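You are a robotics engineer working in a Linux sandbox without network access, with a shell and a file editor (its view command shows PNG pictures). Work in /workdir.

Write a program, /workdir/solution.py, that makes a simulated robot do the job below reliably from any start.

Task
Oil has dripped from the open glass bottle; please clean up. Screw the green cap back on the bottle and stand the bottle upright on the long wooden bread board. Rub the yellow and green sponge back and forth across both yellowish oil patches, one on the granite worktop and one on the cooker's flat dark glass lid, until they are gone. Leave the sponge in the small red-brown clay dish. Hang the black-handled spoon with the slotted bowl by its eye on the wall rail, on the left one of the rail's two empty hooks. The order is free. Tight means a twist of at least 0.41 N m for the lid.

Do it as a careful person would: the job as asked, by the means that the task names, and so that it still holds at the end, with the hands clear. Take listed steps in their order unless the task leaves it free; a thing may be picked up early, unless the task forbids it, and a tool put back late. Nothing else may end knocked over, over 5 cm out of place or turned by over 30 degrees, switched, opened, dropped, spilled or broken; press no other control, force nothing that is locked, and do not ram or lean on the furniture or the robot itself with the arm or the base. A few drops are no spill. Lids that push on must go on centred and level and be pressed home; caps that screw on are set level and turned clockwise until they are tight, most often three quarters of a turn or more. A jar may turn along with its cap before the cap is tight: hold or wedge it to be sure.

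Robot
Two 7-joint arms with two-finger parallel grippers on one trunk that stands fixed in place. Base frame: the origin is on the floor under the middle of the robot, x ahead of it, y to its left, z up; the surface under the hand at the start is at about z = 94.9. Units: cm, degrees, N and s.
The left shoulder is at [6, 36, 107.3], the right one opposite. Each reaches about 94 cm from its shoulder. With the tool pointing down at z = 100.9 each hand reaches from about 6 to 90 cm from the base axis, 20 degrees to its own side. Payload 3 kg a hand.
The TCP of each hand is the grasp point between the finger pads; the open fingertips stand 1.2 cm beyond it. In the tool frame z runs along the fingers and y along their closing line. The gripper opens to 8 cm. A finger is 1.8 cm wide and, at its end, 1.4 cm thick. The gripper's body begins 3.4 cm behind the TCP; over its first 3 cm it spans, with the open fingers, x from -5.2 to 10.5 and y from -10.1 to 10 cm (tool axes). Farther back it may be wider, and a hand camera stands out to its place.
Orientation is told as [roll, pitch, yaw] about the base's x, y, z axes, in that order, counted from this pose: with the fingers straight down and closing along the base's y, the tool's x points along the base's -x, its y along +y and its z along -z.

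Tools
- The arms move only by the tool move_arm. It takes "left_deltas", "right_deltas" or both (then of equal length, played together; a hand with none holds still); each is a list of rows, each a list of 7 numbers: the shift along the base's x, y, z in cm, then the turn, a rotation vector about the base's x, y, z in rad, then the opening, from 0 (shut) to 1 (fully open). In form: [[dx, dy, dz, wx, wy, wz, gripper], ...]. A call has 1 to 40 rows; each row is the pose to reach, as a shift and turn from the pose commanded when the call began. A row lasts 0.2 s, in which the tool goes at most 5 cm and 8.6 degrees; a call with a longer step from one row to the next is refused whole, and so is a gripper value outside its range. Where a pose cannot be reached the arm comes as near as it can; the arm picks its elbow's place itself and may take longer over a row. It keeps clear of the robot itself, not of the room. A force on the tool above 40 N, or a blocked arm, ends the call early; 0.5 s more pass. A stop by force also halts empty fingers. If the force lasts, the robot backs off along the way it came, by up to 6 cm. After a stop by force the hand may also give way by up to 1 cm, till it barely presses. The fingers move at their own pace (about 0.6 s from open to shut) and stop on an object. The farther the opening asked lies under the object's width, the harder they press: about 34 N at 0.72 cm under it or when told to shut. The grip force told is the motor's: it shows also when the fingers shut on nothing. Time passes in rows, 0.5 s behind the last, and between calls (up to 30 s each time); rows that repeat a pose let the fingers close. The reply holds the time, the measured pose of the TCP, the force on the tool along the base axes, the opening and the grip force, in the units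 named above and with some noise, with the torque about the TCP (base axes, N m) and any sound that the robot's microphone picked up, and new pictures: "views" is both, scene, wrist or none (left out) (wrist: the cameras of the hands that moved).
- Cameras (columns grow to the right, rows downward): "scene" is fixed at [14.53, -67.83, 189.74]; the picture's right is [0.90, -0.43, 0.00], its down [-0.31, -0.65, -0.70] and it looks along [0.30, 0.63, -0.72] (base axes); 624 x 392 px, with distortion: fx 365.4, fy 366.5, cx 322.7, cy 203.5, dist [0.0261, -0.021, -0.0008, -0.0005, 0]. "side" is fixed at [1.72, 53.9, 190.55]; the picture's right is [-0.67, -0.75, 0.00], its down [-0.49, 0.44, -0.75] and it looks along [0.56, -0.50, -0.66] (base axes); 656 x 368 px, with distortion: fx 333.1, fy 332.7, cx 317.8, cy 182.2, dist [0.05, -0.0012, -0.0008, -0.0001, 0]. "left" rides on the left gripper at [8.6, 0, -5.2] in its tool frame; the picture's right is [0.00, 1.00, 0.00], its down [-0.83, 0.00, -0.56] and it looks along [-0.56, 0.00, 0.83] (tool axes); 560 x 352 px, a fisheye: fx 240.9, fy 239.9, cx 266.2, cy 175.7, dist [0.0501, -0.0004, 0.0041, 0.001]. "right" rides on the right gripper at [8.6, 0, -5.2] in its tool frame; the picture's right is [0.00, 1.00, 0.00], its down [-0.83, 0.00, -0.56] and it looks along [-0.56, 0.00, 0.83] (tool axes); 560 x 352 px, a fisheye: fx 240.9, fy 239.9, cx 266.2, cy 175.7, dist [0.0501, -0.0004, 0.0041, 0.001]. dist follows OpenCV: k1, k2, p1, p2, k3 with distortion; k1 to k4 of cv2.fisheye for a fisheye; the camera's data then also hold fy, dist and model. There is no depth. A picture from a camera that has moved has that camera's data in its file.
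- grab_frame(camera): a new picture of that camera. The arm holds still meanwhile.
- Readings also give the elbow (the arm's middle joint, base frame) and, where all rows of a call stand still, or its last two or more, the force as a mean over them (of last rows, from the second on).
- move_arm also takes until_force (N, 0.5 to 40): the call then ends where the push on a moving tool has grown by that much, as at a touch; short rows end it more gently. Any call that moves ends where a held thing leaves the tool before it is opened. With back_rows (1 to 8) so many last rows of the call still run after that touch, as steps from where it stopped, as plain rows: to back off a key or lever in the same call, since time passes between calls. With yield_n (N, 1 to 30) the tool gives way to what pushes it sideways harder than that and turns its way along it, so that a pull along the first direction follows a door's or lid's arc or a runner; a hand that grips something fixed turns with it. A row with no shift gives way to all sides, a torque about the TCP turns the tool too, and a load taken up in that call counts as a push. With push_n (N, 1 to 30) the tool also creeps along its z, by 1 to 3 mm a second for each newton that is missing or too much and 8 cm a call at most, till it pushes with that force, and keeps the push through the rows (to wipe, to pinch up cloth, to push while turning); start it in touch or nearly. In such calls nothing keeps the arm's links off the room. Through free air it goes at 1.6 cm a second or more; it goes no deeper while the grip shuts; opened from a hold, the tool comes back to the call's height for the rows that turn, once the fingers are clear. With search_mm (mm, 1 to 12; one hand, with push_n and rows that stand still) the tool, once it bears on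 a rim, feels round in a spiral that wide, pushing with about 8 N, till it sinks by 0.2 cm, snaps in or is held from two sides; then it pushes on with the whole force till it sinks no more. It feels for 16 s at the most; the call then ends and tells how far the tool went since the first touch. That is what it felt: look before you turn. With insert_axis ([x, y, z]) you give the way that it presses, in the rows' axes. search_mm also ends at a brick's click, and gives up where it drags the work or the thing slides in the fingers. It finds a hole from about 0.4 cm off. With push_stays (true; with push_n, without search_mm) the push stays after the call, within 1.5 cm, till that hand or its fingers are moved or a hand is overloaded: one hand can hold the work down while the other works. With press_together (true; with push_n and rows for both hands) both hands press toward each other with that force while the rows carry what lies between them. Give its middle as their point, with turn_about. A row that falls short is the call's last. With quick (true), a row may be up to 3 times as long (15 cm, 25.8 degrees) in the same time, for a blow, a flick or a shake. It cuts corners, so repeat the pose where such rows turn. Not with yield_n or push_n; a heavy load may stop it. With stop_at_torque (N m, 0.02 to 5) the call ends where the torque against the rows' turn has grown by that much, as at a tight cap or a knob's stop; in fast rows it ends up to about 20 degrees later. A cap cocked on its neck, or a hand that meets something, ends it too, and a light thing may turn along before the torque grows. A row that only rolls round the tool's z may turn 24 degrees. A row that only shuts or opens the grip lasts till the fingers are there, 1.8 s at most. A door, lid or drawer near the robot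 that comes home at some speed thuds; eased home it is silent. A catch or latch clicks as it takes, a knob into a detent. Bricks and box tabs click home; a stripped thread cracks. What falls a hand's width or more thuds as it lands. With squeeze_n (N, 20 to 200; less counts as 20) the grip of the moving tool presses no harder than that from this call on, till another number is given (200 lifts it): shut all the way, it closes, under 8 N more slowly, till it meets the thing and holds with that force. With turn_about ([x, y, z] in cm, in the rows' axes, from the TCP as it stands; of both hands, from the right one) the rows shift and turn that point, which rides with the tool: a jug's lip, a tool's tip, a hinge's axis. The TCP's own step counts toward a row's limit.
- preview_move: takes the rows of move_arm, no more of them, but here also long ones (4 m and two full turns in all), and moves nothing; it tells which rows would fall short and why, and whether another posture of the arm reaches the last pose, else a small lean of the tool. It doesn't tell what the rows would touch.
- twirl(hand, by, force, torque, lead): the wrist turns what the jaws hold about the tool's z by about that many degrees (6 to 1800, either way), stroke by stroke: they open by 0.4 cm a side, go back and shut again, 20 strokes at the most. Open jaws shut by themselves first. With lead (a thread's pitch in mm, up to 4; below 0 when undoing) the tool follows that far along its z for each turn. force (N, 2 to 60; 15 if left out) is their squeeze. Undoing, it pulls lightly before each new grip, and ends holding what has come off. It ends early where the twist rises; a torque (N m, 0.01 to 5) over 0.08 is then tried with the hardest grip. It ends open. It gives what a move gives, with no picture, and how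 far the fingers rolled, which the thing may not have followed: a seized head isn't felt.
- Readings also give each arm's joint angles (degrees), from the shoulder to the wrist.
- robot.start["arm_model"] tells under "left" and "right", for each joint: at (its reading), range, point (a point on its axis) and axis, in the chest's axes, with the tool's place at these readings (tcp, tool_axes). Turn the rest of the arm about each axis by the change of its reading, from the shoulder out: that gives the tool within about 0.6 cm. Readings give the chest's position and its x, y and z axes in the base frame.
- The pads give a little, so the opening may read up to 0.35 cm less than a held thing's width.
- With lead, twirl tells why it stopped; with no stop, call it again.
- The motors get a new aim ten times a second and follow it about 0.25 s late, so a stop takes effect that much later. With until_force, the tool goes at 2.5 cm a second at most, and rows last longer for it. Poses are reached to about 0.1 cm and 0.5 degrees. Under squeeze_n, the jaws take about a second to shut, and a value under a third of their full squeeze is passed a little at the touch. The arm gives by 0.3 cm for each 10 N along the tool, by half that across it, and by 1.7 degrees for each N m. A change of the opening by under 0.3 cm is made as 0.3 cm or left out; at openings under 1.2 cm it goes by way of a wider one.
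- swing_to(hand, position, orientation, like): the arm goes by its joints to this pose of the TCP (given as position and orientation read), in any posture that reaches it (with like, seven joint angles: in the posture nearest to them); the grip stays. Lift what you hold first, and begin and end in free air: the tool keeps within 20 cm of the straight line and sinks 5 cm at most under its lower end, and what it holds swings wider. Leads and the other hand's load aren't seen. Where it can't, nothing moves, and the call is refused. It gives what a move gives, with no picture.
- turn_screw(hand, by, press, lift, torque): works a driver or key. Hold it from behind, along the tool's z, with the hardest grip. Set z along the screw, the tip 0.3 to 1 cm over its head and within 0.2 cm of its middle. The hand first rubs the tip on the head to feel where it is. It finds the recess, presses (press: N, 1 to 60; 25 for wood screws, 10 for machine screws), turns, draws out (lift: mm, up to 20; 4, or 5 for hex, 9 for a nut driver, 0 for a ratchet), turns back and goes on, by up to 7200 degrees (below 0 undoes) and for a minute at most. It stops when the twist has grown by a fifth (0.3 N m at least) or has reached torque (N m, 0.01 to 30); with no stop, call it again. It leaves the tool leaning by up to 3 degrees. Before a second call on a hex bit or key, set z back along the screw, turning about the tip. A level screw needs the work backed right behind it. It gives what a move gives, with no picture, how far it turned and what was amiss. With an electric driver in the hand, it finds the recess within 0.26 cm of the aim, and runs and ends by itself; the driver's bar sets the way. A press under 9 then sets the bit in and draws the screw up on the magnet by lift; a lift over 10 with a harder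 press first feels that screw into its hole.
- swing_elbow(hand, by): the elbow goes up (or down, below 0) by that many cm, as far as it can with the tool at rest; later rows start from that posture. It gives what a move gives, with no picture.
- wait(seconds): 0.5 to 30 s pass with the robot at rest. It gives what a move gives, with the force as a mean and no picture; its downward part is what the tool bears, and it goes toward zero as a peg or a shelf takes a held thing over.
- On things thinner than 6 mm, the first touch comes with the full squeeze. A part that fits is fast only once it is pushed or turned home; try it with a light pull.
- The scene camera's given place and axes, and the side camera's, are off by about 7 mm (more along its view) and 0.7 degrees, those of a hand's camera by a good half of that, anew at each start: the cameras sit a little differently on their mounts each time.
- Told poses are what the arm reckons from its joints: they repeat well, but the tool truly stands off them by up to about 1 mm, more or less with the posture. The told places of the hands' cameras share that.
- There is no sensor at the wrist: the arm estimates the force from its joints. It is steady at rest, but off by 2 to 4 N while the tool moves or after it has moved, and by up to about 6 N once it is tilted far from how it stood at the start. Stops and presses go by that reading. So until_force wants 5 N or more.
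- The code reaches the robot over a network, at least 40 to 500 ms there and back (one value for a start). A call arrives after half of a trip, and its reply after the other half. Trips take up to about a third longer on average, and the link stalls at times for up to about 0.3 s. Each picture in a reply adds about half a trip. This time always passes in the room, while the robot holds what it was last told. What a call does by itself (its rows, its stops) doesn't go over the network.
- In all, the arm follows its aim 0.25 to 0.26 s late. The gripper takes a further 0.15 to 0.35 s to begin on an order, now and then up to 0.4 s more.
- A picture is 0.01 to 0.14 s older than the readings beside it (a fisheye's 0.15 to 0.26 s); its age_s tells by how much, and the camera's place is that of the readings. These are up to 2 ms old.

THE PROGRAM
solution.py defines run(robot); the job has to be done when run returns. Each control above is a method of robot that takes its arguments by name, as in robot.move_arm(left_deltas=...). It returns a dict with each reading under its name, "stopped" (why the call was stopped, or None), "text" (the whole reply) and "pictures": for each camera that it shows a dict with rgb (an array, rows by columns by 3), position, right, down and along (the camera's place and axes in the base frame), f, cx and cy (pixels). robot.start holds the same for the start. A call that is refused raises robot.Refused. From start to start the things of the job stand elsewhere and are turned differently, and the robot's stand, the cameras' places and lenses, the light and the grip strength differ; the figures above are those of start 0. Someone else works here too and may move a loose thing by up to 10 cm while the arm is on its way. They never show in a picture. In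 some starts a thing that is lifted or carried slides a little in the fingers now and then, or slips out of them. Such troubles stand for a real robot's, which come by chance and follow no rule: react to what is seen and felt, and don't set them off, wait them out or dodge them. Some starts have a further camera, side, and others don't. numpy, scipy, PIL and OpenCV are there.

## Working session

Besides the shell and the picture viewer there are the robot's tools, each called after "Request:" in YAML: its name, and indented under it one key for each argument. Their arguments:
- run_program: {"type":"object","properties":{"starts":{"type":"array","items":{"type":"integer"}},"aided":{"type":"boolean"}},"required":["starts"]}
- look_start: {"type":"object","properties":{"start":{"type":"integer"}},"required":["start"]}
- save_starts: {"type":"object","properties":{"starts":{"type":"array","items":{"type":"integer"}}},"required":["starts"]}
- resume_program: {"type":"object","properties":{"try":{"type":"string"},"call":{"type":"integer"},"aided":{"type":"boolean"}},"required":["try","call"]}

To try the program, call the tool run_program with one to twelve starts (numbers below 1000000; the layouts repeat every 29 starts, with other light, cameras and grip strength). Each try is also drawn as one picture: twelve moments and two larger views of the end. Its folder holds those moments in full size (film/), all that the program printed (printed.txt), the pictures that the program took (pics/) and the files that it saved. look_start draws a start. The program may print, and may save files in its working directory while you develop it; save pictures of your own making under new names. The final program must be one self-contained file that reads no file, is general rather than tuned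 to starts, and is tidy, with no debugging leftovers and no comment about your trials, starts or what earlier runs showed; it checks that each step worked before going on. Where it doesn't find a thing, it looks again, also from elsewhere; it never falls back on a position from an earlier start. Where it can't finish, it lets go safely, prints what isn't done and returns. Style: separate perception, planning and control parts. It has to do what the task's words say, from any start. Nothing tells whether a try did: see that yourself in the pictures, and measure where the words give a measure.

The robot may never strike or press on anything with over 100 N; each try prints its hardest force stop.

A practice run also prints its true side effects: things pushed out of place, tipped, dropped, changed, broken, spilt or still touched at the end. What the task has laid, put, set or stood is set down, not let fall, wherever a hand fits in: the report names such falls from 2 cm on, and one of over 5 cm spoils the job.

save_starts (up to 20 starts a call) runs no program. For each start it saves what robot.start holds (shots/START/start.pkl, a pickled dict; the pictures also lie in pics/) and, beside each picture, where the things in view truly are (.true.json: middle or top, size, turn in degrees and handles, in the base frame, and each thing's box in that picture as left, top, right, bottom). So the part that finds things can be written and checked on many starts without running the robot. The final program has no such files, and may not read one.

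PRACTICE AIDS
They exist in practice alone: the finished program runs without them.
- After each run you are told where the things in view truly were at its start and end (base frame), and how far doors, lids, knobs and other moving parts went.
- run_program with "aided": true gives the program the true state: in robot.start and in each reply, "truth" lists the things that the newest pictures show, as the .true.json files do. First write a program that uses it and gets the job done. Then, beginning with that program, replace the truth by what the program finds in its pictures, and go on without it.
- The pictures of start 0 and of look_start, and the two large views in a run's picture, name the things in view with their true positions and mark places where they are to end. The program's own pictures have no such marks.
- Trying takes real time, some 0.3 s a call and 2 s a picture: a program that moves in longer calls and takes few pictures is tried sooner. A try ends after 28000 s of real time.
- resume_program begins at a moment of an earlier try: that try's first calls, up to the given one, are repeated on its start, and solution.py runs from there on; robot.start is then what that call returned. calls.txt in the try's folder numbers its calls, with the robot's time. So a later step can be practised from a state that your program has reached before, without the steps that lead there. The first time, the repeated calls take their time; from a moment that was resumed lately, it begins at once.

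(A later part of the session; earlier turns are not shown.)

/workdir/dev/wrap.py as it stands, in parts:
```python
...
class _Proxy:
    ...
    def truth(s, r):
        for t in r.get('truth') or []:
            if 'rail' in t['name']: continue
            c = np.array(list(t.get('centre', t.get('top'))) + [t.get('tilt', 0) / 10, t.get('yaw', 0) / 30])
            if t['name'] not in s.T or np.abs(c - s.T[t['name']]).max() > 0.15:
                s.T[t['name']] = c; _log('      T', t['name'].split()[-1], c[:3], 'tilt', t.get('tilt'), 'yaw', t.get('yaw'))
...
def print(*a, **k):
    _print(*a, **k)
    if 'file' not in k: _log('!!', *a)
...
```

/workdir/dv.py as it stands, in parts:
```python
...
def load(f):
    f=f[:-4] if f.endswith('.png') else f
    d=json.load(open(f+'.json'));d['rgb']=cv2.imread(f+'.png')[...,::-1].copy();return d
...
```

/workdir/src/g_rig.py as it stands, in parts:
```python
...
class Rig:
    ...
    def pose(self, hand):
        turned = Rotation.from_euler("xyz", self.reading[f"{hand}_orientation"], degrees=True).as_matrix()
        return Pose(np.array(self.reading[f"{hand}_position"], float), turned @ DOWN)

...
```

```bash
cd /workdir && cat src/f_plan.py src/g_rig.py
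```

```text
# ======================================================================================
# Planning: reach and clearance
# ======================================================================================

SHOULDER = {hand: np.array([6.0, 36.0 * SIDE[hand], 107.3]) for hand in HANDS}
WRIST_BACK, WRIST_ASIDE = 20.7, 8.8
LEAST_STRETCH, FULL_STRETCH = 25.5, 70.6  # from shoulder to wrist, with some play left in the elbow
TRAVEL_LEVEL = BOARD_TOP + BOTTLE_HEIGHT + 5.5

# Each thing is made of upright prisms: offset along its length, half sizes, rounding, top over its middle.
PRISMS = {
    "bottle": [(0, (0, 0), BOTTLE_RADIUS, 19.5), (0, (0, 0), CAP_RADIUS, BOTTLE_HEIGHT + 0.4)],
    "cap": [(0, (0, 0), CAP_RADIUS, CAP_HEIGHT / 2)],
    "sponge": [(0, np.divide(SPONGE_SIZE[:2], 2), 0, SPONGE_SIZE[2] / 2)],
    "dish": [(0, (0, 0), DISH_RADIUS + 1.2, 0.3)],
    "board": [(0, np.divide(BOARD_SIZE[:2], 2), 0, 0.3)],
    "spoon": [(5.0, (13.0, 0.3), 0.8, 0.5), (HANDLE_TO_BOWL, (1.0, 0), BOWL_RADIUS, 0.9)],
}


@dataclass
class Hold:
    """How a thing is taken from above."""
    offset: tuple  # the TCP from the thing's middle: along its length and up
    opening: float
    widths: tuple  # the least and the most that the grip reads when it holds the thing
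    squeeze: float
    hover: float


HOLDS = {
    "bottle": Hold((0.0, BOTTLE_HEIGHT - 1.7), FULL_OPENING, (2.2, 3.6), 200, 7.0),
    "cap": Hold((0.0, CAP_HEIGHT / 2), 5.2, (2.85, 3.5), 200, 7.0),
    "sponge": Hold((0.0, 0.7), 7.8, (1.0, 5.0), 20, 10.0),
    "spoon": Hold((-0.8, 0.6), 4.0, (1.2, 1.9), 200, 6.0),
}


def wrist_place(hand, pose):
    flange = pose.drawn_back(WRIST_BACK).position
    aside = (SHOULDER[hand] - flange) @ pose.axes * (1, 1, 0)
    return flange + WRIST_ASIDE * pose.axes @ unit(aside)


def stretch(hand, pose):
    return distance(wrist_place(hand, pose), SHOULDER[hand])


def spare_reach(hand, pose):
    return min(FULL_STRETCH - stretch(hand, pose), stretch(hand, pose) - LEAST_STRETCH)


def within_reach(hand, pose):
    """The pose, drawn in towards the shoulder as far as need be."""
    while stretch(hand, pose) > FULL_STRETCH:
        pose = pose.shifted(0.25 * unit(at_height(SHOULDER[hand] - pose.position, 0)))
    return pose


def arm_balls(hand, pose, opening):
    """Balls that enclose fingers, hand, camera, wrist and forearm: a middle and a radius in each row."""
    local = [(8, 0, -6.6, 2.8), (4, 0, -9, 3), (0, 0, -12, 6), (0, 0, -18, 5.5), (0, 0, -24, 5.5)]
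    local += [(x, y, -6.6, 3.2) for x in (-2, 0) for y in (-7, -3.5, 0, 3.5, 7)]
    for side in (1, -1):
        local += [(0, side * (opening / 2 + 0.7), 0.3, 1.0), (0, side * (opening / 2 + 2.0), -2.2, 1.5)]
    local = np.array(local)
    wrist = wrist_place(hand, pose)
    forearm = [(*(wrist + along * unit(SHOULDER[hand] + 30 * EZ - wrist)), radius)
               for along, radius in ((0, 12), (10, 12), (22, 9))]
    return np.vstack([np.column_stack([pose.place(local[:, :3]), local[:, 3]]), forearm])


def footprint_balls(name, thing):
    """Balls that cover a thing where it would lie."""
    balls = []
    for offset, (half_length, half_width), rounding, _ in PRISMS[name]:
        for along in np.linspace(offset - half_length, offset + half_length, int(half_length) + 1):
            balls.append((*at_height(thing.centre + along * heading(thing.yaw), WORKTOP), half_width + rounding))
    return np.array(balls)


def outside(thing, half_sizes, points, offset=0.0):
    """How far points lie outside a level rectangle; below 0 inside it."""
    beyond = np.abs(((points - thing.centre) @ turn(EZ, thing.yaw))[..., :2] - (offset, 0)) - half_sizes
    return np.linalg.norm(np.maximum(beyond, 0), axis=-1) + np.minimum(beyond.max(axis=-1), 0)


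def clearance(things, balls, but=()):
    """The least gap between the balls and the things."""
    gaps = [100.0]
    for name, thing in things.items():
        for offset, half_sizes, rounding, top in PRISMS[name] if name not in but else ():
            aside = outside(thing, half_sizes, balls[:, :3], offset) - rounding
            over = balls[:, 2] - thing.centre[2] - top
            gap = np.where((aside > 0) & (over > 0), np.hypot(aside, over), np.maximum(aside, over))
            gaps.append((gap - balls[:, 3]).min())
    return min(gaps)


def along_path(poses, count=6):
    return [a.towards(b, share) for a, b in zip(poses, poses[1:]) for share in np.linspace(0, 1, count)]


def tool_yaw(hand, pose):
    """The yaw of a downward tool, counted within the turn that this hand's wrist allows."""
    middle = bearing(pose.position - SHOULDER[hand]) - 45 * SIDE[hand]
    return middle + wrap(bearing(pose.axes[:, 1]) - 90 - middle)


def route(things, hand, start, goal, but=()):
    """Poses that lead a downward tool to a goal: low where that is clear, else over the bottle's height."""
    halfway = (tool_yaw(hand, start) + tool_yaw(hand, goal)) / 2
    for level in (0, TRAVEL_LEVEL):
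        level = min(max(level, start.position[2], goal.position[2]), TRAVEL_LEVEL)
        first, last = (within_reach(hand, pose.at_height(max(level, pose.position[2]))) for pose in (start, goal))
        poses = [first, last, goal]
        if abs(halfway - tool_yaw(hand, start)) > 80:
            poses.insert(1, Pose((first.position + last.position) / 2, pointing_down(halfway)))
        balls = np.vstack([arm_balls(hand, pose, FULL_OPENING) for pose in along_path(poses[:-1], 12)])
        if clearance(things, balls, but) > 3.0:
            break
    return poses


# ======================================================================================
# Planning: the poses of the job
# ======================================================================================

def mirrored(x, y, z, pitch=0.0, yaw=0.0):
    """A pose of the left hand, and its mirror image for the right."""
    return {hand: Pose(np.array([x, SIDE[hand] * y, z], float), pointing_down(SIDE[hand] * yaw, pitch))
            for hand in HANDS}


READY = mirrored(40, 20, 127)
PARKED = {"left": mirrored(34, 43, 127)["left"], "right": mirrored(38, 57, 127)["right"]}
WORKTOP_VIEWS = [mirrored(48, 18, 127, 30), mirrored(45, 24, 127, 15, -75), READY, mirrored(48, 18, 127, 25, 75)]
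FURTHER_WORKTOP_VIEWS = [mirrored(56, 16, 127, 10), mirrored(54, 34, 127, 15), mirrored(38, 36, 127, 20), READY]
RAIL_VIEWS = [mirrored(48, 22, 139, -55), mirrored(52, 14, 139, -55)]
FURTHER_RAIL_VIEWS = [mirrored(56, 18, 137, -55), mirrored(60, 14, 136, -60)]


def hold_pose(name, thing, yaw):
    along, up = HOLDS[name].offset
    return Pose(thing.centre + along * heading(thing.yaw) + up * EZ, pointing_down(yaw))


def plan_grasp(things, hand, name):
    """The grasp from above that keeps clear of the other things with the least turn of the wrist."""
    thing = things[name]
    natural = 0.8 * bearing(thing.centre - SHOULDER[hand])
    yaws = {"spoon": [thing.yaw], "sponge": [thing.yaw, thing.yaw + 180]}.get(name, np.arange(-90, 91, 15))

    def merit(pose):
        gap = clearance(things, arm_balls(hand, pose, HOLDS[name].opening), but=[name])
        return min(gap, 1.2) - abs(tool_yaw(hand, pose) - natural) / 200

    return max((hold_pose(name, thing, yaw) for yaw in yaws), key=merit)


def plan_rest(things, name, hands):
    """A free place on the granite for a held thing, where these hands reach it."""
    held = things[name]
    yaws = {"spoon": (0, 30, 60, 90), "sponge": (0, 90)}.get(name, (0,))

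    def merit(place):
        reach = min(spare_reach(hand, hold_pose(name, place, 0).raised(HOLDS[name].hover)) for hand in hands)
        room = clearance(things, footprint_balls(name, place), but=[name])
        arms = min(clearance(things, arm_balls(hand, hold_pose(name, place, place.yaw).raised(3), FULL_OPENING), [name])
                   for hand in hands)
        return min(reach, room, arms, 5.0) - distance(place.centre, held.centre) / 40 - abs(place.yaw) / 200

    z = WORKTOP + {"bottle": 0, "cap": CAP_HEIGHT / 2, "sponge": SPONGE_SIZE[2] / 2, "spoon": HANDLE_LEVEL - WORKTOP}[name]
    return max((Thing(np.array([x, y, z]), yaw) for x in range(39, 64, 3) for y in range(-21, 28, 3) for yaw in yaws),
               key=merit)


def carry_height(things, name, goal):
    """How far a thing must be lifted from the worktop to pass over what lies on its way."""
    start = things[name]
    places = [Thing(start.centre + share * (goal.centre - start.centre), start.yaw + share * wrap(goal.yaw - start.yaw))
              for share in np.linspace(0, 1, 30)]
    balls = np.vstack([footprint_balls(name, place) for place in places])
    tops = [thing.centre[2] + PRISMS[other][-1][3] for other, thing in things.items()
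            if other not in (name, "bottle") and clearance({other: thing}, balls) < 3.0]
    return max(tops + [BOARD_TOP]) - WORKTOP + 1.4


def board_places(board):
    """Places where the bottle stands well inside the board."""
    half_length, half_width = np.divide(BOARD_SIZE[:2], 2) - BOTTLE_RADIUS - 2.2
    return [Thing(at_height(board.centre + along * heading(board.yaw) + across * heading(board.yaw + 90), BOARD_TOP))
            for along in np.linspace(-half_length, half_length, 19) for across in np.linspace(-half_width, half_width, 7)]


def holder_path(bottle):
    """The left hand's way to a level grip round the bottle's body."""
    yaw = max(bearing(bottle.centre - SHOULDER["left"]) - 33, -80)
    grip = Pose(bottle.centre + 8.5 * EZ, pointing_level(yaw)).drawn_back(0.4)
    return [READY["left"].shifted(5 * EX + 4 * EY), grip.drawn_back(22).raised(12), grip.drawn_back(10), grip]


def capper_pose(bottle):
    return Pose(bottle.centre + (BOTTLE_HEIGHT + 4.0) * EZ, pointing_down())


def plan_capping_place(things):
    """Where on the board the left hand can hold the bottle and the right hand fetch and turn the cap."""
    board = things["board"]
    fetching = arm_balls("right", hold_pose("cap", things["cap"], 0), HOLDS["cap"].opening) if "cap" in things else None

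    def merit(place):
        room = clearance(things, footprint_balls("bottle", place), but=["bottle", "board"])
        if fetching is not None:
            room = min(room, clearance({"bottle": place}, fetching))
        inside = -outside(board, np.divide(BOARD_SIZE[:2], 2), place.centre) - BOTTLE_RADIUS
        reach = min(spare_reach("right", capper_pose(place)), spare_reach("left", holder_path(place)[-1]) - 2)
        return min(room, inside, reach) + 0.02 * (inside + reach)

    return max(board_places(board), key=merit)


def hanging_path(hand, hook):
    """The way on which the hand turns the spoon upright and brings its eye before the hook."""
    side, z = SIDE[hand], (hook + HOOK_TIP)[2] - HANDLE_TO_EYE - HOLDS["spoon"].offset[0]
    halfway = turn(unit(EX - EZ), 90 * side) @ DOWN
    steps = [((-37, 22), DOWN), ((-26, 14), halfway), ((-14, 6), pointing_level(0)), ((-6, 0), pointing_level(0))]
    return [Pose(at_height(hook + (x, side * y, 0), z - 3 * (axes is DOWN)), axes) for (x, y), axes in steps]


def hanging_reach(hand, hook):
    return spare_reach(hand, hanging_path(hand, hook)[-1].shifted((5.3, 0, -1.7))) - 1.0


def plan_hanger(things, hook):
    """The hand that hangs the spoon: one that reaches the hook, and the spoon too if it can."""
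    def merit(hand):
        fetching = spare_reach(hand, hold_pose("spoon", things["spoon"], 0))
        return hanging_reach(hand, hook) > 0, min(fetching, hanging_reach(hand, hook))

    return max(HANDS, key=merit)


def plan_final_place(things, hook):
    """Where on the board the capped bottle is out of the way of the work that follows."""
    balls = [arm_balls("right", PARKED["right"], FULL_OPENING)]
    if "sponge" in things:
        balls += [arm_balls("right", hold_pose("sponge", things["sponge"], yaw), FULL_OPENING) for yaw in (-60, 0, 60)]
    if "spoon" in things and hook is not None:
        hand = plan_hanger(things, hook)
        balls.append(arm_balls(hand, hold_pose("spoon", things["spoon"], things["spoon"].yaw), FULL_OPENING))
        path = hanging_path(hand, hook)
        for pose in along_path(path + [path[-1].shifted((6, 0, -2))]):
            spoon = pose.place([(-along, 0, 0) for along in (10, 15, 20, 23)])
            balls += [arm_balls(hand, pose, FULL_OPENING), np.column_stack([spoon, np.full(4, BOWL_RADIUS)])]
    balls, bottle = np.vstack(balls), things["bottle"]
    deepest = max(things["board"].centre[0] + 1, bottle.centre[0])

    def merit(place):
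        way = np.vstack([footprint_balls("bottle", Thing(centre)) for centre in np.linspace(bottle.centre, place.centre, 12)])
        room = min(clearance({"bottle": place}, balls), 3 * clearance(things, way, but=["bottle", "board"]))
        return min(room, 3 * spare_reach("left", holder_path(place)[-1]), 7.0) - distance(place.centre, bottle.centre) / 30

    return max([bottle] + [place for place in board_places(things["board"]) if place.centre[0] <= deepest], key=merit)


def threading_pose(eye, depth, place):
    """The tool's pose with which the spoon hangs straight down and its eye is at this place."""
    tilt = np.degrees(np.arctan2(eye[2] - depth, eye[0]))
    axes = pointing_level(0) @ turn(EY, tilt)
    return Pose(place - axes @ eye, axes)


def plan_sponge_place(things):
    return Thing(at_height(things["dish"].centre, DISH_FLOOR + SPONGE_SIZE[2] / 2))


def rubbing_path(patch, start):
    """Strokes from side to side that take the sponge's middle over the whole patch, lane by lane."""
    low, high = patch.min(axis=0), patch.max(axis=0)
    lanes = np.linspace(low[0] + 1.2, high[0] - 1.2, 3)
    places = [(x, y) for x in lanes for y in 2 * [low[1] - 1.0, high[1] + 1.0]]
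    return [Pose(at_height(xy, start.position[2]), start.axes) for xy in places + [(lanes[-1], low[1] - 1.0)]]


# ======================================================================================
# Control: the arms
# ======================================================================================

ROW_TIME, ROW_TURN = 0.2, 8.0
MOST_ROWS, MOST_TURN = 40, 175.0  # in one call


def eased_shares(length):
    """Shares of a way that is `length` full rows long, with a gentle start and end."""
    for count in itertools.count(1):
        steps = np.minimum(np.minimum(np.arange(count) + 1, count - np.arange(count)), 3) / 3
        if steps.sum() >= length:
            return np.cumsum(steps) / steps.sum()


def rows_between(start, goal, speed):
    turning = np.degrees(np.linalg.norm(rotation_between(start.axes, goal.axes)))
    length = max(distance(start.position, goal.position) / (speed * ROW_TIME), turning / ROW_TURN)
    return [start.towards(goal, share) for share in eased_shares(length)] if length > 0.002 else []


class Rig:
    """The robot, commanded in poses."""

    def __init__(self, robot):
        self.robot = robot
        self.reading = robot.start
        self.opening = {hand: FULL_OPENING for hand in HANDS}
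        self.mount = {hand: np.zeros(6) for hand in HANDS}
        self.balance = {hand: np.ones(3) for hand in HANDS}

    def call(self, control, **arguments):
        try:
            self.reading = getattr(self.robot, control)(**arguments)
        except self.robot.Refused as refusal:
            raise Trouble(f"the robot refused to move: {refusal}") from None
        return self.reading

    def pose(self, hand):
        turned = Rotation.from_euler("xyz", self.reading[f"{hand}_orientation"], degrees=True).as_matrix()
        return Pose(np.array(self.reading[f"{hand}_position"], float), turned @ DOWN)

    def width(self, hand):
        return self.reading[f"{hand}_grip_width"]

    def rows(self, hand, track):
        """As many rows as fit into one call, for a track that begins where the hand is."""
        rows = []
        for pose in track[1:MOST_ROWS + 1]:
            rotation = rotation_between(track[0].axes, pose.axes)
            if np.linalg.norm(rotation) > np.radians(MOST_TURN):
                break
            rows.append(np.hstack([pose.position - track[0].position, rotation, self.opening[hand] / FULL_OPENING]).tolist())
        return rows

    def play(self, tracks, **options):
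        """Lead hands through equally many poses, a row each; the reason if that was stopped."""
        tracks = {hand: [self.pose(hand)] + track for hand, track in tracks.items()}
        while True:
            rows = {hand: self.rows(hand, track) for hand, track in tracks.items()}
            count = min(map(len, rows.values()))
            if count == 0:
                return None
            stopped = self.call("move_arm", **{f"{hand}_deltas": rows[hand][:count] for hand in rows}, **options)["stopped"]
            if stopped:
                return stopped
            tracks = {hand: track[count:] for hand, track in tracks.items()}

    def move(self, hand, *poses, speed=22.0, **options):
        legs = zip((self.pose(hand),) + poses, poses)
        stopped = self.play({hand: [row for start, goal in legs for row in rows_between(start, goal, speed)]}, **options)
        if stopped or distance(self.pose(hand).position, poses[-1].position) > 2.0:
            raise Trouble(f"the {hand} arm didn't get where it was sent: {stopped or 'it fell short'}")

    def move_both(self, goals):
        tracks = {hand: rows_between(self.pose(hand), goal, 22.0) for hand, goal in goals.items()}
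        count = max(map(len, tracks.values()))
        stopped = self.play({hand: track + [goals[hand]] * (count - len(track)) for hand, track in tracks.items()})
        if stopped:
            raise Trouble(f"the arms didn't get where they were sent: {stopped}")

    def feel(self, hand, goal, speed, force=6.0):
        """Go slowly towards a pose; whether a touch ended that."""
        start = self.pose(hand)
        count = min(int(distance(start.position, goal.position) / (speed * ROW_TIME)) + 1, MOST_ROWS)
        return bool(self.play({hand: [start.towards(goal, (n + 1) / count) for n in range(count)]}, until_force=force))

    def grip(self, hand, opening, squeeze=200):
        self.opening[hand] = opening
        self.play({hand: [self.pose(hand)] * 2}, squeeze_n=squeeze)

    def look(self, *hands):
        """What these hands' cameras see once the arms are at rest."""
        self.play({hand: [self.pose(hand)] for hand in hands}, views="wrist")
        return [View(hand, self.reading["pictures"][hand], self.mount[hand], self.balance[hand]) for hand in hands]

    def calibrate(self, views):
        self.mount = calibrate_mounts(views)
        self.balance = {hand: calibrate_balance([view for view in views if view.hand == hand]) for hand in HANDS}
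        for view in views:
            view.rgb *= self.balance[view.hand]
```

```bash
cd /workdir && cat src/h_job.py
```

```text
# ======================================================================================
# Control: the job
# ======================================================================================

ATTEMPTS = 5
CAP_TORQUE = 0.6
SURFACES = {"granite": False, "cooker lid": True}


class Job:
    """The steps of the job. Each starts from what was last seen and raises Trouble if it fails."""

    def __init__(self, robot):
        self.rig = Rig(robot)
        self.calibrated = False
        self.things = {}
        self.held = {}
        self.hook = None
        self.patches = {}
        self.wiped = set()
        self.cap_state = "off"

    # ---------------------------------------------------------------------------- looking

    def views_from(self, stations):
        views = []
        for station in stations:
            self.rig.move_both(station)
            views += self.rig.look(*HANDS)
        return views

    def support_under(self, place):
        """The level of what bears a thing at this place."""
        board, dish = self.things.get("board"), self.things.get("dish")
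        if board and outside(board, np.divide(BOARD_SIZE[:2], 2), place) < 0:
            return BOARD_TOP
        return DISH_FLOOR if dish and distance(place[:2], dish.centre[:2]) < DISH_RADIUS else WORKTOP

    def find(self, name, views):
        known = self.things.get(name)
        if name == "bottle" and self.cap_state != "off":
            return find_capped_bottle(views, known)
        if name in ("bottle", "sponge"):
            finder = find_bottle if name == "bottle" else find_sponge
            level = self.support_under(known.centre) if known else WORKTOP
            thing = finder(views, level)
            return finder(views, self.support_under(thing.centre)) if thing and self.support_under(thing.centre) != level else thing
        if name == "spoon":
            return find_spoon(views, known if len(views) == 1 else None)
        return {"board": find_board, "dish": find_dish, "cap": find_cap}[name](views)

    def survey(self, names, surfaces=()):
        """Find things and oil patches from above; what is missing is sought from further places."""
        names, surfaces, views = list(names), list(surfaces), []
        for stations in (WORKTOP_VIEWS, FURTHER_WORKTOP_VIEWS):
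            views += self.views_from(stations)
            if not self.calibrated:
                self.rig.calibrate(views)
                self.calibrated = True
            found = {name: self.find(name, views) for name in names}
            self.things.update({name: thing for name, thing in found.items() if thing})
            names = [name for name in names if not found[name]]
            found = {surface: find_patch(views, SURFACES[surface]) for surface in surfaces}
            self.patches.update({surface: patch for surface, patch in found.items() if patch is not None})
            surfaces = [surface for surface in surfaces if found[surface] is None]
            if not names and not surfaces:
                break
        self.rig.move_both(READY)

    def survey_rail(self):
        views = []
        for stations in (RAIL_VIEWS, FURTHER_RAIL_VIEWS):
            views += self.views_from(stations)
            self.hook = find_hook(views)
            if self.hook is not None:
                break
        self.rig.move_both(READY)

    def known(self, name):
        if name not in self.things:
            raise Trouble(f"the {name} wasn't found")
        return self.things[name]

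    def look_again(self, hand, name):
        """Find a thing anew with one camera; whether it is still where it was thought to be."""
        before, thing = self.known(name), self.find(name, self.rig.look(hand))
        if thing is None:
            raise Trouble(f"the {name} isn't where it was")
        self.things[name] = thing
        turned = name in ("sponge", "spoon") and abs(wrap(thing.yaw - before.yaw, 180)) > 8
        return distance(thing.centre, before.centre) < 1.2 and not turned

    # --------------------------------------------------------------------------- handling

    def go(self, hand, goal):
        """Take a downward hand to a pose in free air."""
        self.rig.move(hand, *route(self.things, hand, self.rig.pose(hand), within_reach(hand, goal), self.held.values()))

    def park(self, hand):
        if distance(self.rig.pose(hand).position, PARKED[hand].position) > 2.0:
            self.go(hand, PARKED[hand])

    def holds(self, hand):
        least, most = HOLDS[self.held[hand]].widths
        return least < self.rig.width(hand) < most

    def check_hold(self, hand):
        if not self.holds(hand):
            raise Trouble(f"the {self.held[hand]} isn't in the {hand} hand as it should be")

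    def take(self, hand, name):
        """Grip a thing where a close look shows it."""
        hold = HOLDS[name]
        self.known(name)
        self.park(OTHER[hand])
        self.rig.opening[hand] = hold.opening
        for _ in range(4):
            self.go(hand, plan_grasp(self.things, hand, name).raised(hold.hover))
            if self.look_again(hand, name):
                break
        grasp = plan_grasp(self.things, hand, name)
        if spare_reach(hand, grasp) < -0.6:
            raise Trouble(f"the {name} is out of the {hand} hand's reach")
        self.rig.move(hand, grasp.raised(3.0), speed=10.0)
        self.rig.feel(hand, grasp, 2.5, force=9.0)
        if distance(self.rig.pose(hand).position, grasp.position) > 0.6:
            raise Trouble(f"the fingers met something on their way round the {name}")
        self.held[hand] = name
        self.rig.grip(hand, 0.0, hold.squeeze)
        self.check_hold(hand)

    def carry(self, hand, place):
        """Take the held thing, low, to above a place; the tool's pose with which it would rest there."""
        name, tool = self.held[hand], self.rig.pose(hand)
        goal = hold_pose(name, place, place.yaw)
        level = goal.position[2] - self.support_under(place.centre) + WORKTOP + carry_height(self.things, name, place)
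        above_goal = within_reach(hand, goal.at_height(level))
        self.rig.move(hand, *route(self.things, hand, tool, above_goal, set(PRISMS) - {"bottle"} | {name}), speed=14.0)
        self.things[name] = place
        self.check_hold(hand)
        return goal

    def put_down(self, hand, goal):
        """Lower the held thing till it is borne, let go and rise."""
        name = self.held[hand]
        self.rig.move(hand, goal.raised(1.4), speed=10.0)
        if not self.rig.feel(hand, goal.raised(-1.0), 1.0):
            raise Trouble(f"nothing bears the {name}")
        self.check_hold(hand)
        if name == "bottle":
            self.rig.grip(hand, self.rig.width(hand) + 1.0)
        self.rig.grip(hand, SPONGE_SIZE[1] + 0.5 if name == "sponge" else HOLDS[name].opening)
        del self.held[hand]
        self.rig.move(hand, goal.raised(3.0), within_reach(hand, goal.raised(HOLDS[name].hover)), speed=12.0)

    def lay_aside(self, hand, hands):
        self.put_down(hand, self.carry(hand, plan_rest(self.things, self.held[hand], hands)))

    def fetch(self, hand, name):
        """Take a thing; if it lies too far off, the other hand brings it nearer first."""
        if spare_reach(hand, hold_pose(name, self.known(name), 0).raised(3.0 * (name == "bottle"))) < 0:
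            self.take(OTHER[hand], name)
            self.lay_aside(OTHER[hand], HANDS)
        self.take(hand, name)

    def carry_onto(self, hand, support, plan):
        """Carry the held thing to its planned place on the board or the dish, wherever that now stands."""
        for _ in range(3):
            goal = self.carry(hand, plan(self.things))
            before = self.things[support]
            seen = find_past_load(*self.rig.look(hand), support, before)
            if seen is None:
                break
            if distance(seen.centre, before.centre) < 1.3:
                return goal
            self.things[support] = seen
        raise Trouble(f"the {support} isn't where it was")

    def let_go(self, hand):
        """Set down what the hand holds, open it and take it out of the way."""
        if hand in self.held and self.holds(hand):
            with suppress(Trouble):
                self.lay_aside(hand, [hand])
        if hand in self.held and self.rig.width(hand) > 0.3:
            for _ in range(3):
                if self.rig.feel(hand, self.rig.pose(hand).at_height(WORKTOP + FINGERTIP), 2.5):
                    break
        self.held.pop(hand, None)
        if self.rig.opening[hand] == 0.0:
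            self.rig.grip(hand, min(self.rig.width(hand) + 4.5, FULL_OPENING))
        self.go(hand, PARKED[hand])

    # ------------------------------------------------------------------------- the bottle

    def stand_bottle_on_board(self):
        self.known("board")
        self.fetch("right", "bottle")
        self.put_down("right", self.carry_onto("right", "board", plan_capping_place))
        if not self.look_again("right", "bottle"):
            raise Trouble("the bottle doesn't stand where it was set down")

    @contextmanager
    def bottle_held(self):
        """The left hand grips the bottle's body, while the right hand watches from above."""
        try:
            self.go("left", holder_path(self.things["bottle"])[0])
            self.rig.opening["left"] = FULL_OPENING
            self.rig.move("left", *holder_path(self.things["bottle"])[1:3])
            if not self.look_again("right", "bottle"):
                raise Trouble("the bottle has moved")
            grip = holder_path(self.things["bottle"])[-1]
            self.rig.move("left", grip.drawn_back(5.0), speed=12.0)
            if self.rig.feel("left", grip, 2.5, force=9.0):
                raise Trouble("the fingers met the bottle on their way round it")
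            self.rig.grip("left", 0.0)
            if abs(self.rig.width("left") - 2 * BOTTLE_RADIUS) > 0.6:
                raise Trouble("the left hand missed the bottle")
            yield
        finally:
            tool = self.rig.pose("left")
            if self.rig.opening["left"] == 0.0:
                self.rig.grip("left", FULL_OPENING)
            self.rig.move("left", tool.drawn_back(8.0), speed=10.0)
            self.rig.move("left", tool.drawn_back(20.0).at_height(BOARD_TOP + 20.5), holder_path(self.things["bottle"])[0])

    def set_cap_on(self, depth, gripped):
        """Centre the held cap on the bottle's mouth and lower it onto the thread."""
        (view,), tool = self.rig.look("right"), self.rig.pose("right")
        bottle, rim = self.find("bottle", [view]), cap_in_hand(view, tool, depth)
        if bottle is None or rim is None or distance(rim, gripped) > 0.25:
            raise Trouble("the cap has slid in the fingers")
        self.things["bottle"] = bottle
        on_mouth = Pose(bottle.centre + BOTTLE_HEIGHT * EZ - DOWN @ rim, DOWN)
        self.rig.move("right", on_mouth.raised(0.6), speed=5.0)
        self.rig.feel("right", on_mouth.raised(-1.6), 0.7)
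        if self.rig.pose("right").position[2] > on_mouth.position[2] - 0.45:
            self.rig.play({"right": [self.rig.pose("right")] * 2}, push_n=8, search_mm=5)
        self.check_hold("right")
        if not 0.45 < on_mouth.position[2] - self.rig.pose("right").position[2] < 1.5:
            raise Trouble("the cap didn't go onto the bottle's mouth")
        del self.held["right"], self.things["cap"]
        self.cap_state = "on"

    def tighten_cap(self):
        for _ in range(3):
            stopped = self.rig.call("twirl", hand="right", by=720, force=30, torque=CAP_TORQUE, lead=3)["stopped"]
            self.rig.opening["right"] = HOLDS["cap"].opening
            if stopped and "rose to the torque" in stopped:
                self.cap_state = "tight"
                return
        raise Trouble("the cap didn't get tight")

    def shift_bottle(self):
        """With the left hand's grip, stand the bottle where it is out of the way."""
        place = plan_final_place(self.things, self.hook)
        if distance(place.centre, self.things["bottle"].centre) > 1.0:
            goal = holder_path(place)[-1]
            self.rig.move("left", self.rig.pose("left").raised(1.0), goal.raised(1.0), speed=10.0)
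            self.things["bottle"] = place
            self.rig.feel("left", goal.raised(-0.4), 0.7)

    def cap_bottle(self):
        if self.cap_state == "off":
            self.known("cap")
            if distance(self.known("bottle").centre, plan_capping_place(self.things).centre) > 3.0:
                self.stand_bottle_on_board()
            self.fetch("right", "cap")
            (view,), tool = self.rig.look("right"), self.rig.pose("right")
            depth = tool.position[2] - self.things["cap"].centre[2] + CAP_HEIGHT / 2
            gripped = cap_in_hand(view, tool, depth)
            if gripped is None or abs(gripped[0]) > 0.6:
                raise Trouble("the cap isn't in the middle of the fingers")
        self.go("right", capper_pose(self.things["bottle"]))
        self.look_again("right", "bottle")
        with self.bottle_held():
            try:
                if self.cap_state == "off":
                    self.set_cap_on(depth, gripped)
                elif self.cap_state == "on":
                    self.look_again("right", "bottle")
                    self.rig.move("right", capper_pose(self.things["bottle"]).raised(-3.5), speed=4.0)
                if self.cap_state == "on":
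                    self.tighten_cap()
            finally:
                self.rig.move("right", self.rig.pose("right").at_height(capper_pose(self.things["bottle"]).position[2]), speed=8.0)
            self.park("right")
            self.shift_bottle()
        self.park("left")
        self.go("right", capper_pose(self.things["bottle"]).shifted((-4, 0, 3)))
        self.look_again("right", "bottle")

    # ------------------------------------------------------------------------- the sponge

    def rub(self, patch):
        place = Thing(at_height(patch.mean(axis=0), WORKTOP + SPONGE_SIZE[2] / 2))
        goal = self.carry("right", place)
        self.rig.move("right", goal.raised(1.0), speed=10.0)
        if not self.rig.feel("right", goal.raised(-1.3), 2.0):
            raise Trouble("the sponge didn't meet the surface")
        self.check_hold("right")
        self.rig.move("right", *rubbing_path(patch, self.rig.pose("right")), speed=15.0, push_n=7)
        self.things["sponge"] = Thing(at_height(self.rig.pose("right").position, place.centre[2]))
        self.check_hold("right")

    def is_clean(self, surface):
        views, middle = [], self.patches[surface].mean(axis=0)
        for offset in ((-1, -5, 18), (-1, 5, 18)):
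            self.go("right", Pose(middle + offset, pointing_down()))
            views += self.rig.look("right")
        return oil_left(views, self.patches[surface], SURFACES[surface]) < 0.45

    def wipe_patches(self):
        oily = [surface for surface in reversed(SURFACES) if surface in self.patches and surface not in self.wiped]
        if oily:
            self.fetch("right", "sponge")
            for surface in oily:
                self.rub(self.patches[surface])
            self.lay_aside("right", HANDS)
            self.wiped.update(surface for surface in reversed(oily) if self.is_clean(surface))
        for surface in SURFACES:
            if surface not in self.wiped:
                raise Trouble(f"the oil on the {surface} " + ("isn't gone" if surface in self.patches else "wasn't found"))

    def stow_sponge(self):
        self.park("right")
        self.go("left", Pose(self.known("dish").centre + (0, 0, 16), pointing_down()))
        self.look_again("left", "dish")
        self.fetch("left", "sponge")
        self.put_down("left", self.carry_onto("left", "dish", plan_sponge_place))
        self.look_again("left", "sponge")
        if distance(self.things["sponge"].centre, plan_sponge_place(self.things).centre) > 2.0:
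            raise Trouble("the sponge doesn't lie in the dish")

    # -------------------------------------------------------------------------- the spoon

    def thread_eye(self, hand, depth):
        """Pass the eye over the hook's tip and lower it into the crook; whether the hook bears it."""
        (view,), tool = self.rig.look(hand), self.rig.pose(hand)
        eye = eye_in_hand(view, tool, depth)
        if eye is None or abs(eye[2] - depth) > 1.3:
            raise Trouble("the spoon has turned in the fingers")
        tip, crook = self.hook + HOOK_TIP, self.hook + HOOK_CROOK
        before, over_tip, over_crook, under_crook = (
            threading_pose(eye, depth, place) for place in (tip - 1.5 * EX, tip + 0.3 * EX, crook + 0.3 * EZ, crook - 1.4 * EZ))
        self.rig.move(hand, before, speed=5.0)
        if not self.rig.feel(hand, over_tip, 1.5, force=8.0) and not self.rig.feel(hand, over_crook, 1.5, force=8.0):
            if self.rig.feel(hand, under_crook, 0.6):
                self.check_hold(hand)
                return True
            self.rig.move(hand, over_crook, over_tip, speed=2.0)
        self.rig.move(hand, before, tool, speed=3.0)
        return False

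    def hang_spoon(self):
        if self.hook is None:
            self.survey_rail()
        if self.hook is None:
            raise Trouble("the hook wasn't found")
        self.known("spoon")
        hand = plan_hanger(self.things, self.hook)
        path = hanging_path(hand, self.hook)
        self.fetch(hand, "spoon")
        depth = self.rig.pose(hand).position[2] - self.things["spoon"].centre[2]
        self.go(hand, path[0])
        try:
            self.rig.move(hand, *path[1:])
            if not any(self.thread_eye(hand, depth) for _ in range(2)):
                raise Trouble("the spoon's eye didn't go over the hook")
            self.rig.grip(hand, HOLDS["spoon"].opening)
            del self.held[hand]
            self.rig.move(hand, self.rig.pose(hand).drawn_back(4.0), path[-1].drawn_back(6.0), speed=8.0)
            if not any(spoon_hangs(*self.rig.look(hand), self.hook) for _ in range(4)):
                raise Trouble("the spoon doesn't hang on its hook")
        finally:
            here = self.rig.pose(hand).position
            self.rig.move(hand, *[pose for pose in path[:0:-1] if pose.position[0] < here[0]], path[0])

    # -------------------------------------------------------------------------- the whole

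    def attempt(self, step, names):
        """Do a step; after trouble, let go, look round and try again. The last trouble if it stays undone."""
        trouble = None
        for _ in range(ATTEMPTS):
            try:
                if trouble:
                    self.rig.move_both(READY)
                    self.survey([name for name in names if name != "cap" or self.cap_state == "off"],
                                SURFACES.keys() - self.patches.keys())
                step()
                return None
            except Trouble as error:
                trouble = error
                print(f"Trouble: {trouble}.")
                for hand in sorted(HANDS, key=self.held.__contains__):
                    with suppress(Trouble):
                        self.let_go(hand)
        return trouble

    def look_round(self):
        self.rig.move_both(mirrored(32, 22, 138))
        self.survey(PRISMS, SURFACES)
        self.survey_rail()

    def do(self):
        """Do the whole job; a list of what isn't done."""
        self.attempt(self.look_round, [])
        steps = [("the bottle isn't capped and on the board", self.cap_bottle, ["board", "dish", "bottle", "cap", "sponge"]),
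                 ("the oil isn't wiped up", self.wipe_patches, ["dish", "sponge"]),
                 ("the sponge isn't in the dish", self.stow_sponge, ["dish", "sponge"]),
                 ("the spoon isn't on its hook", self.hang_spoon, ["dish", "spoon"])]
        troubles = [(failure, self.attempt(step, names)) for failure, step, names in steps]
        return [f"{failure} ({trouble})" for failure, trouble in troubles if trouble]


def run(robot):
    undone = Job(robot).do()
    print("Not done: " + "; ".join(undone) + "." if undone else "The job is done.")
```

```bash
cd /workdir && sed -i "s/if 'rail' in t\['name'\]: continue/if not any(k in t['name'] for k in ('bottle', 'sponge', 'dish', 'board', 'slotted', 'lid')) or 'rail' in t['name']: continue/" dev/wrap.py && cat > lg.sh <<'EOF'
# lg.sh run from to [width]
awk -v a=$2 -v b=$3 '/^[0-9]/{n=$1} n>=a&&n<=b' runs/$1/log.txt | grep -vE 'T (cup|dial|knob|button|drawer)' | sed -E 's/, /,/g; s/ M \[[^]]*\]//; s/ q \[[^]]*\]//; s/stopped in row ([0-9]+) \([a-z]+ hand\): the force on the tool changed.*/TOUCH\1/; s/; the commanded pose.*//; s/  +/ /g; s/\[ /[/g; s/ \]/]/g; s/(cap_bottle|wipe_patches|stow_sponge|hang_spoon|look_round|stand_bottle_on_board)\///g' | cut -c1-${4:-200}
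EOF
ls runs | tail -8; python3 -c "
import json
t=json.load(open('shots/0/pics/000_scene.true.json'))
t=t if isinstance(t,list) else t.get('things',t)
for x in t: print(x)
" | cut -c1-260 | head -40
```

```text
004_start5
004_start9
005_start0
006_start0
007_start0
007_start1
007_start17
007_start5
{'name': 'screw-top oil bottle', 'centre': [35.8, 10.4, 107.3], 'size': [6.6, 6.6, 24.8], 'yaw': -26.0, 'tilt': 0, 'foot_top_z': [94.9, 119.7], 'box': [262, 171, 286, 237]}
{'name': 'long bread board', 'centre': [65.9, -10.0, 95.7], 'size': [46.0, 20.0, 1.6], 'yaw': -90.0, 'tilt': 0, 'foot_top_z': [94.9, 96.5], 'box': [327, 192, 456, 314]}
{'name': 'sponge', 'centre': [41.3, -22.3, 96.5], 'corners': [[46.0, -24.9, 95.2], [41.9, -16.9, 95.2], [36.6, -19.7, 95.2], [40.7, -27.7, 96.6]], 'top_z': 98.1, 'box': [316, 282, 354, 320]}
{'name': 'small clay dish', 'centre': [56.4, 34.3, 96.8], 'size': [15.4, 12.4, 3.9], 'yaw': -94.0, 'tilt': 0, 'foot_top_z': [94.9, 98.8], 'box': [287, 152, 320, 180]}
{'name': 'slotted spoon', 'centre': [66.6, 18.0, 95.7], 'size': [6.9, 1.6, 34.4], 'yaw': -90.0, 'tilt': 90, 'foot_top_z': [94.9, 96.5], 'box': [304, 184, 357, 203]}
{'name': 'tool rail hook 6', 'top': [84.8, -13.0, 137.1], 'size': [0.8, 3.6], 'yaw': -90.0}
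```

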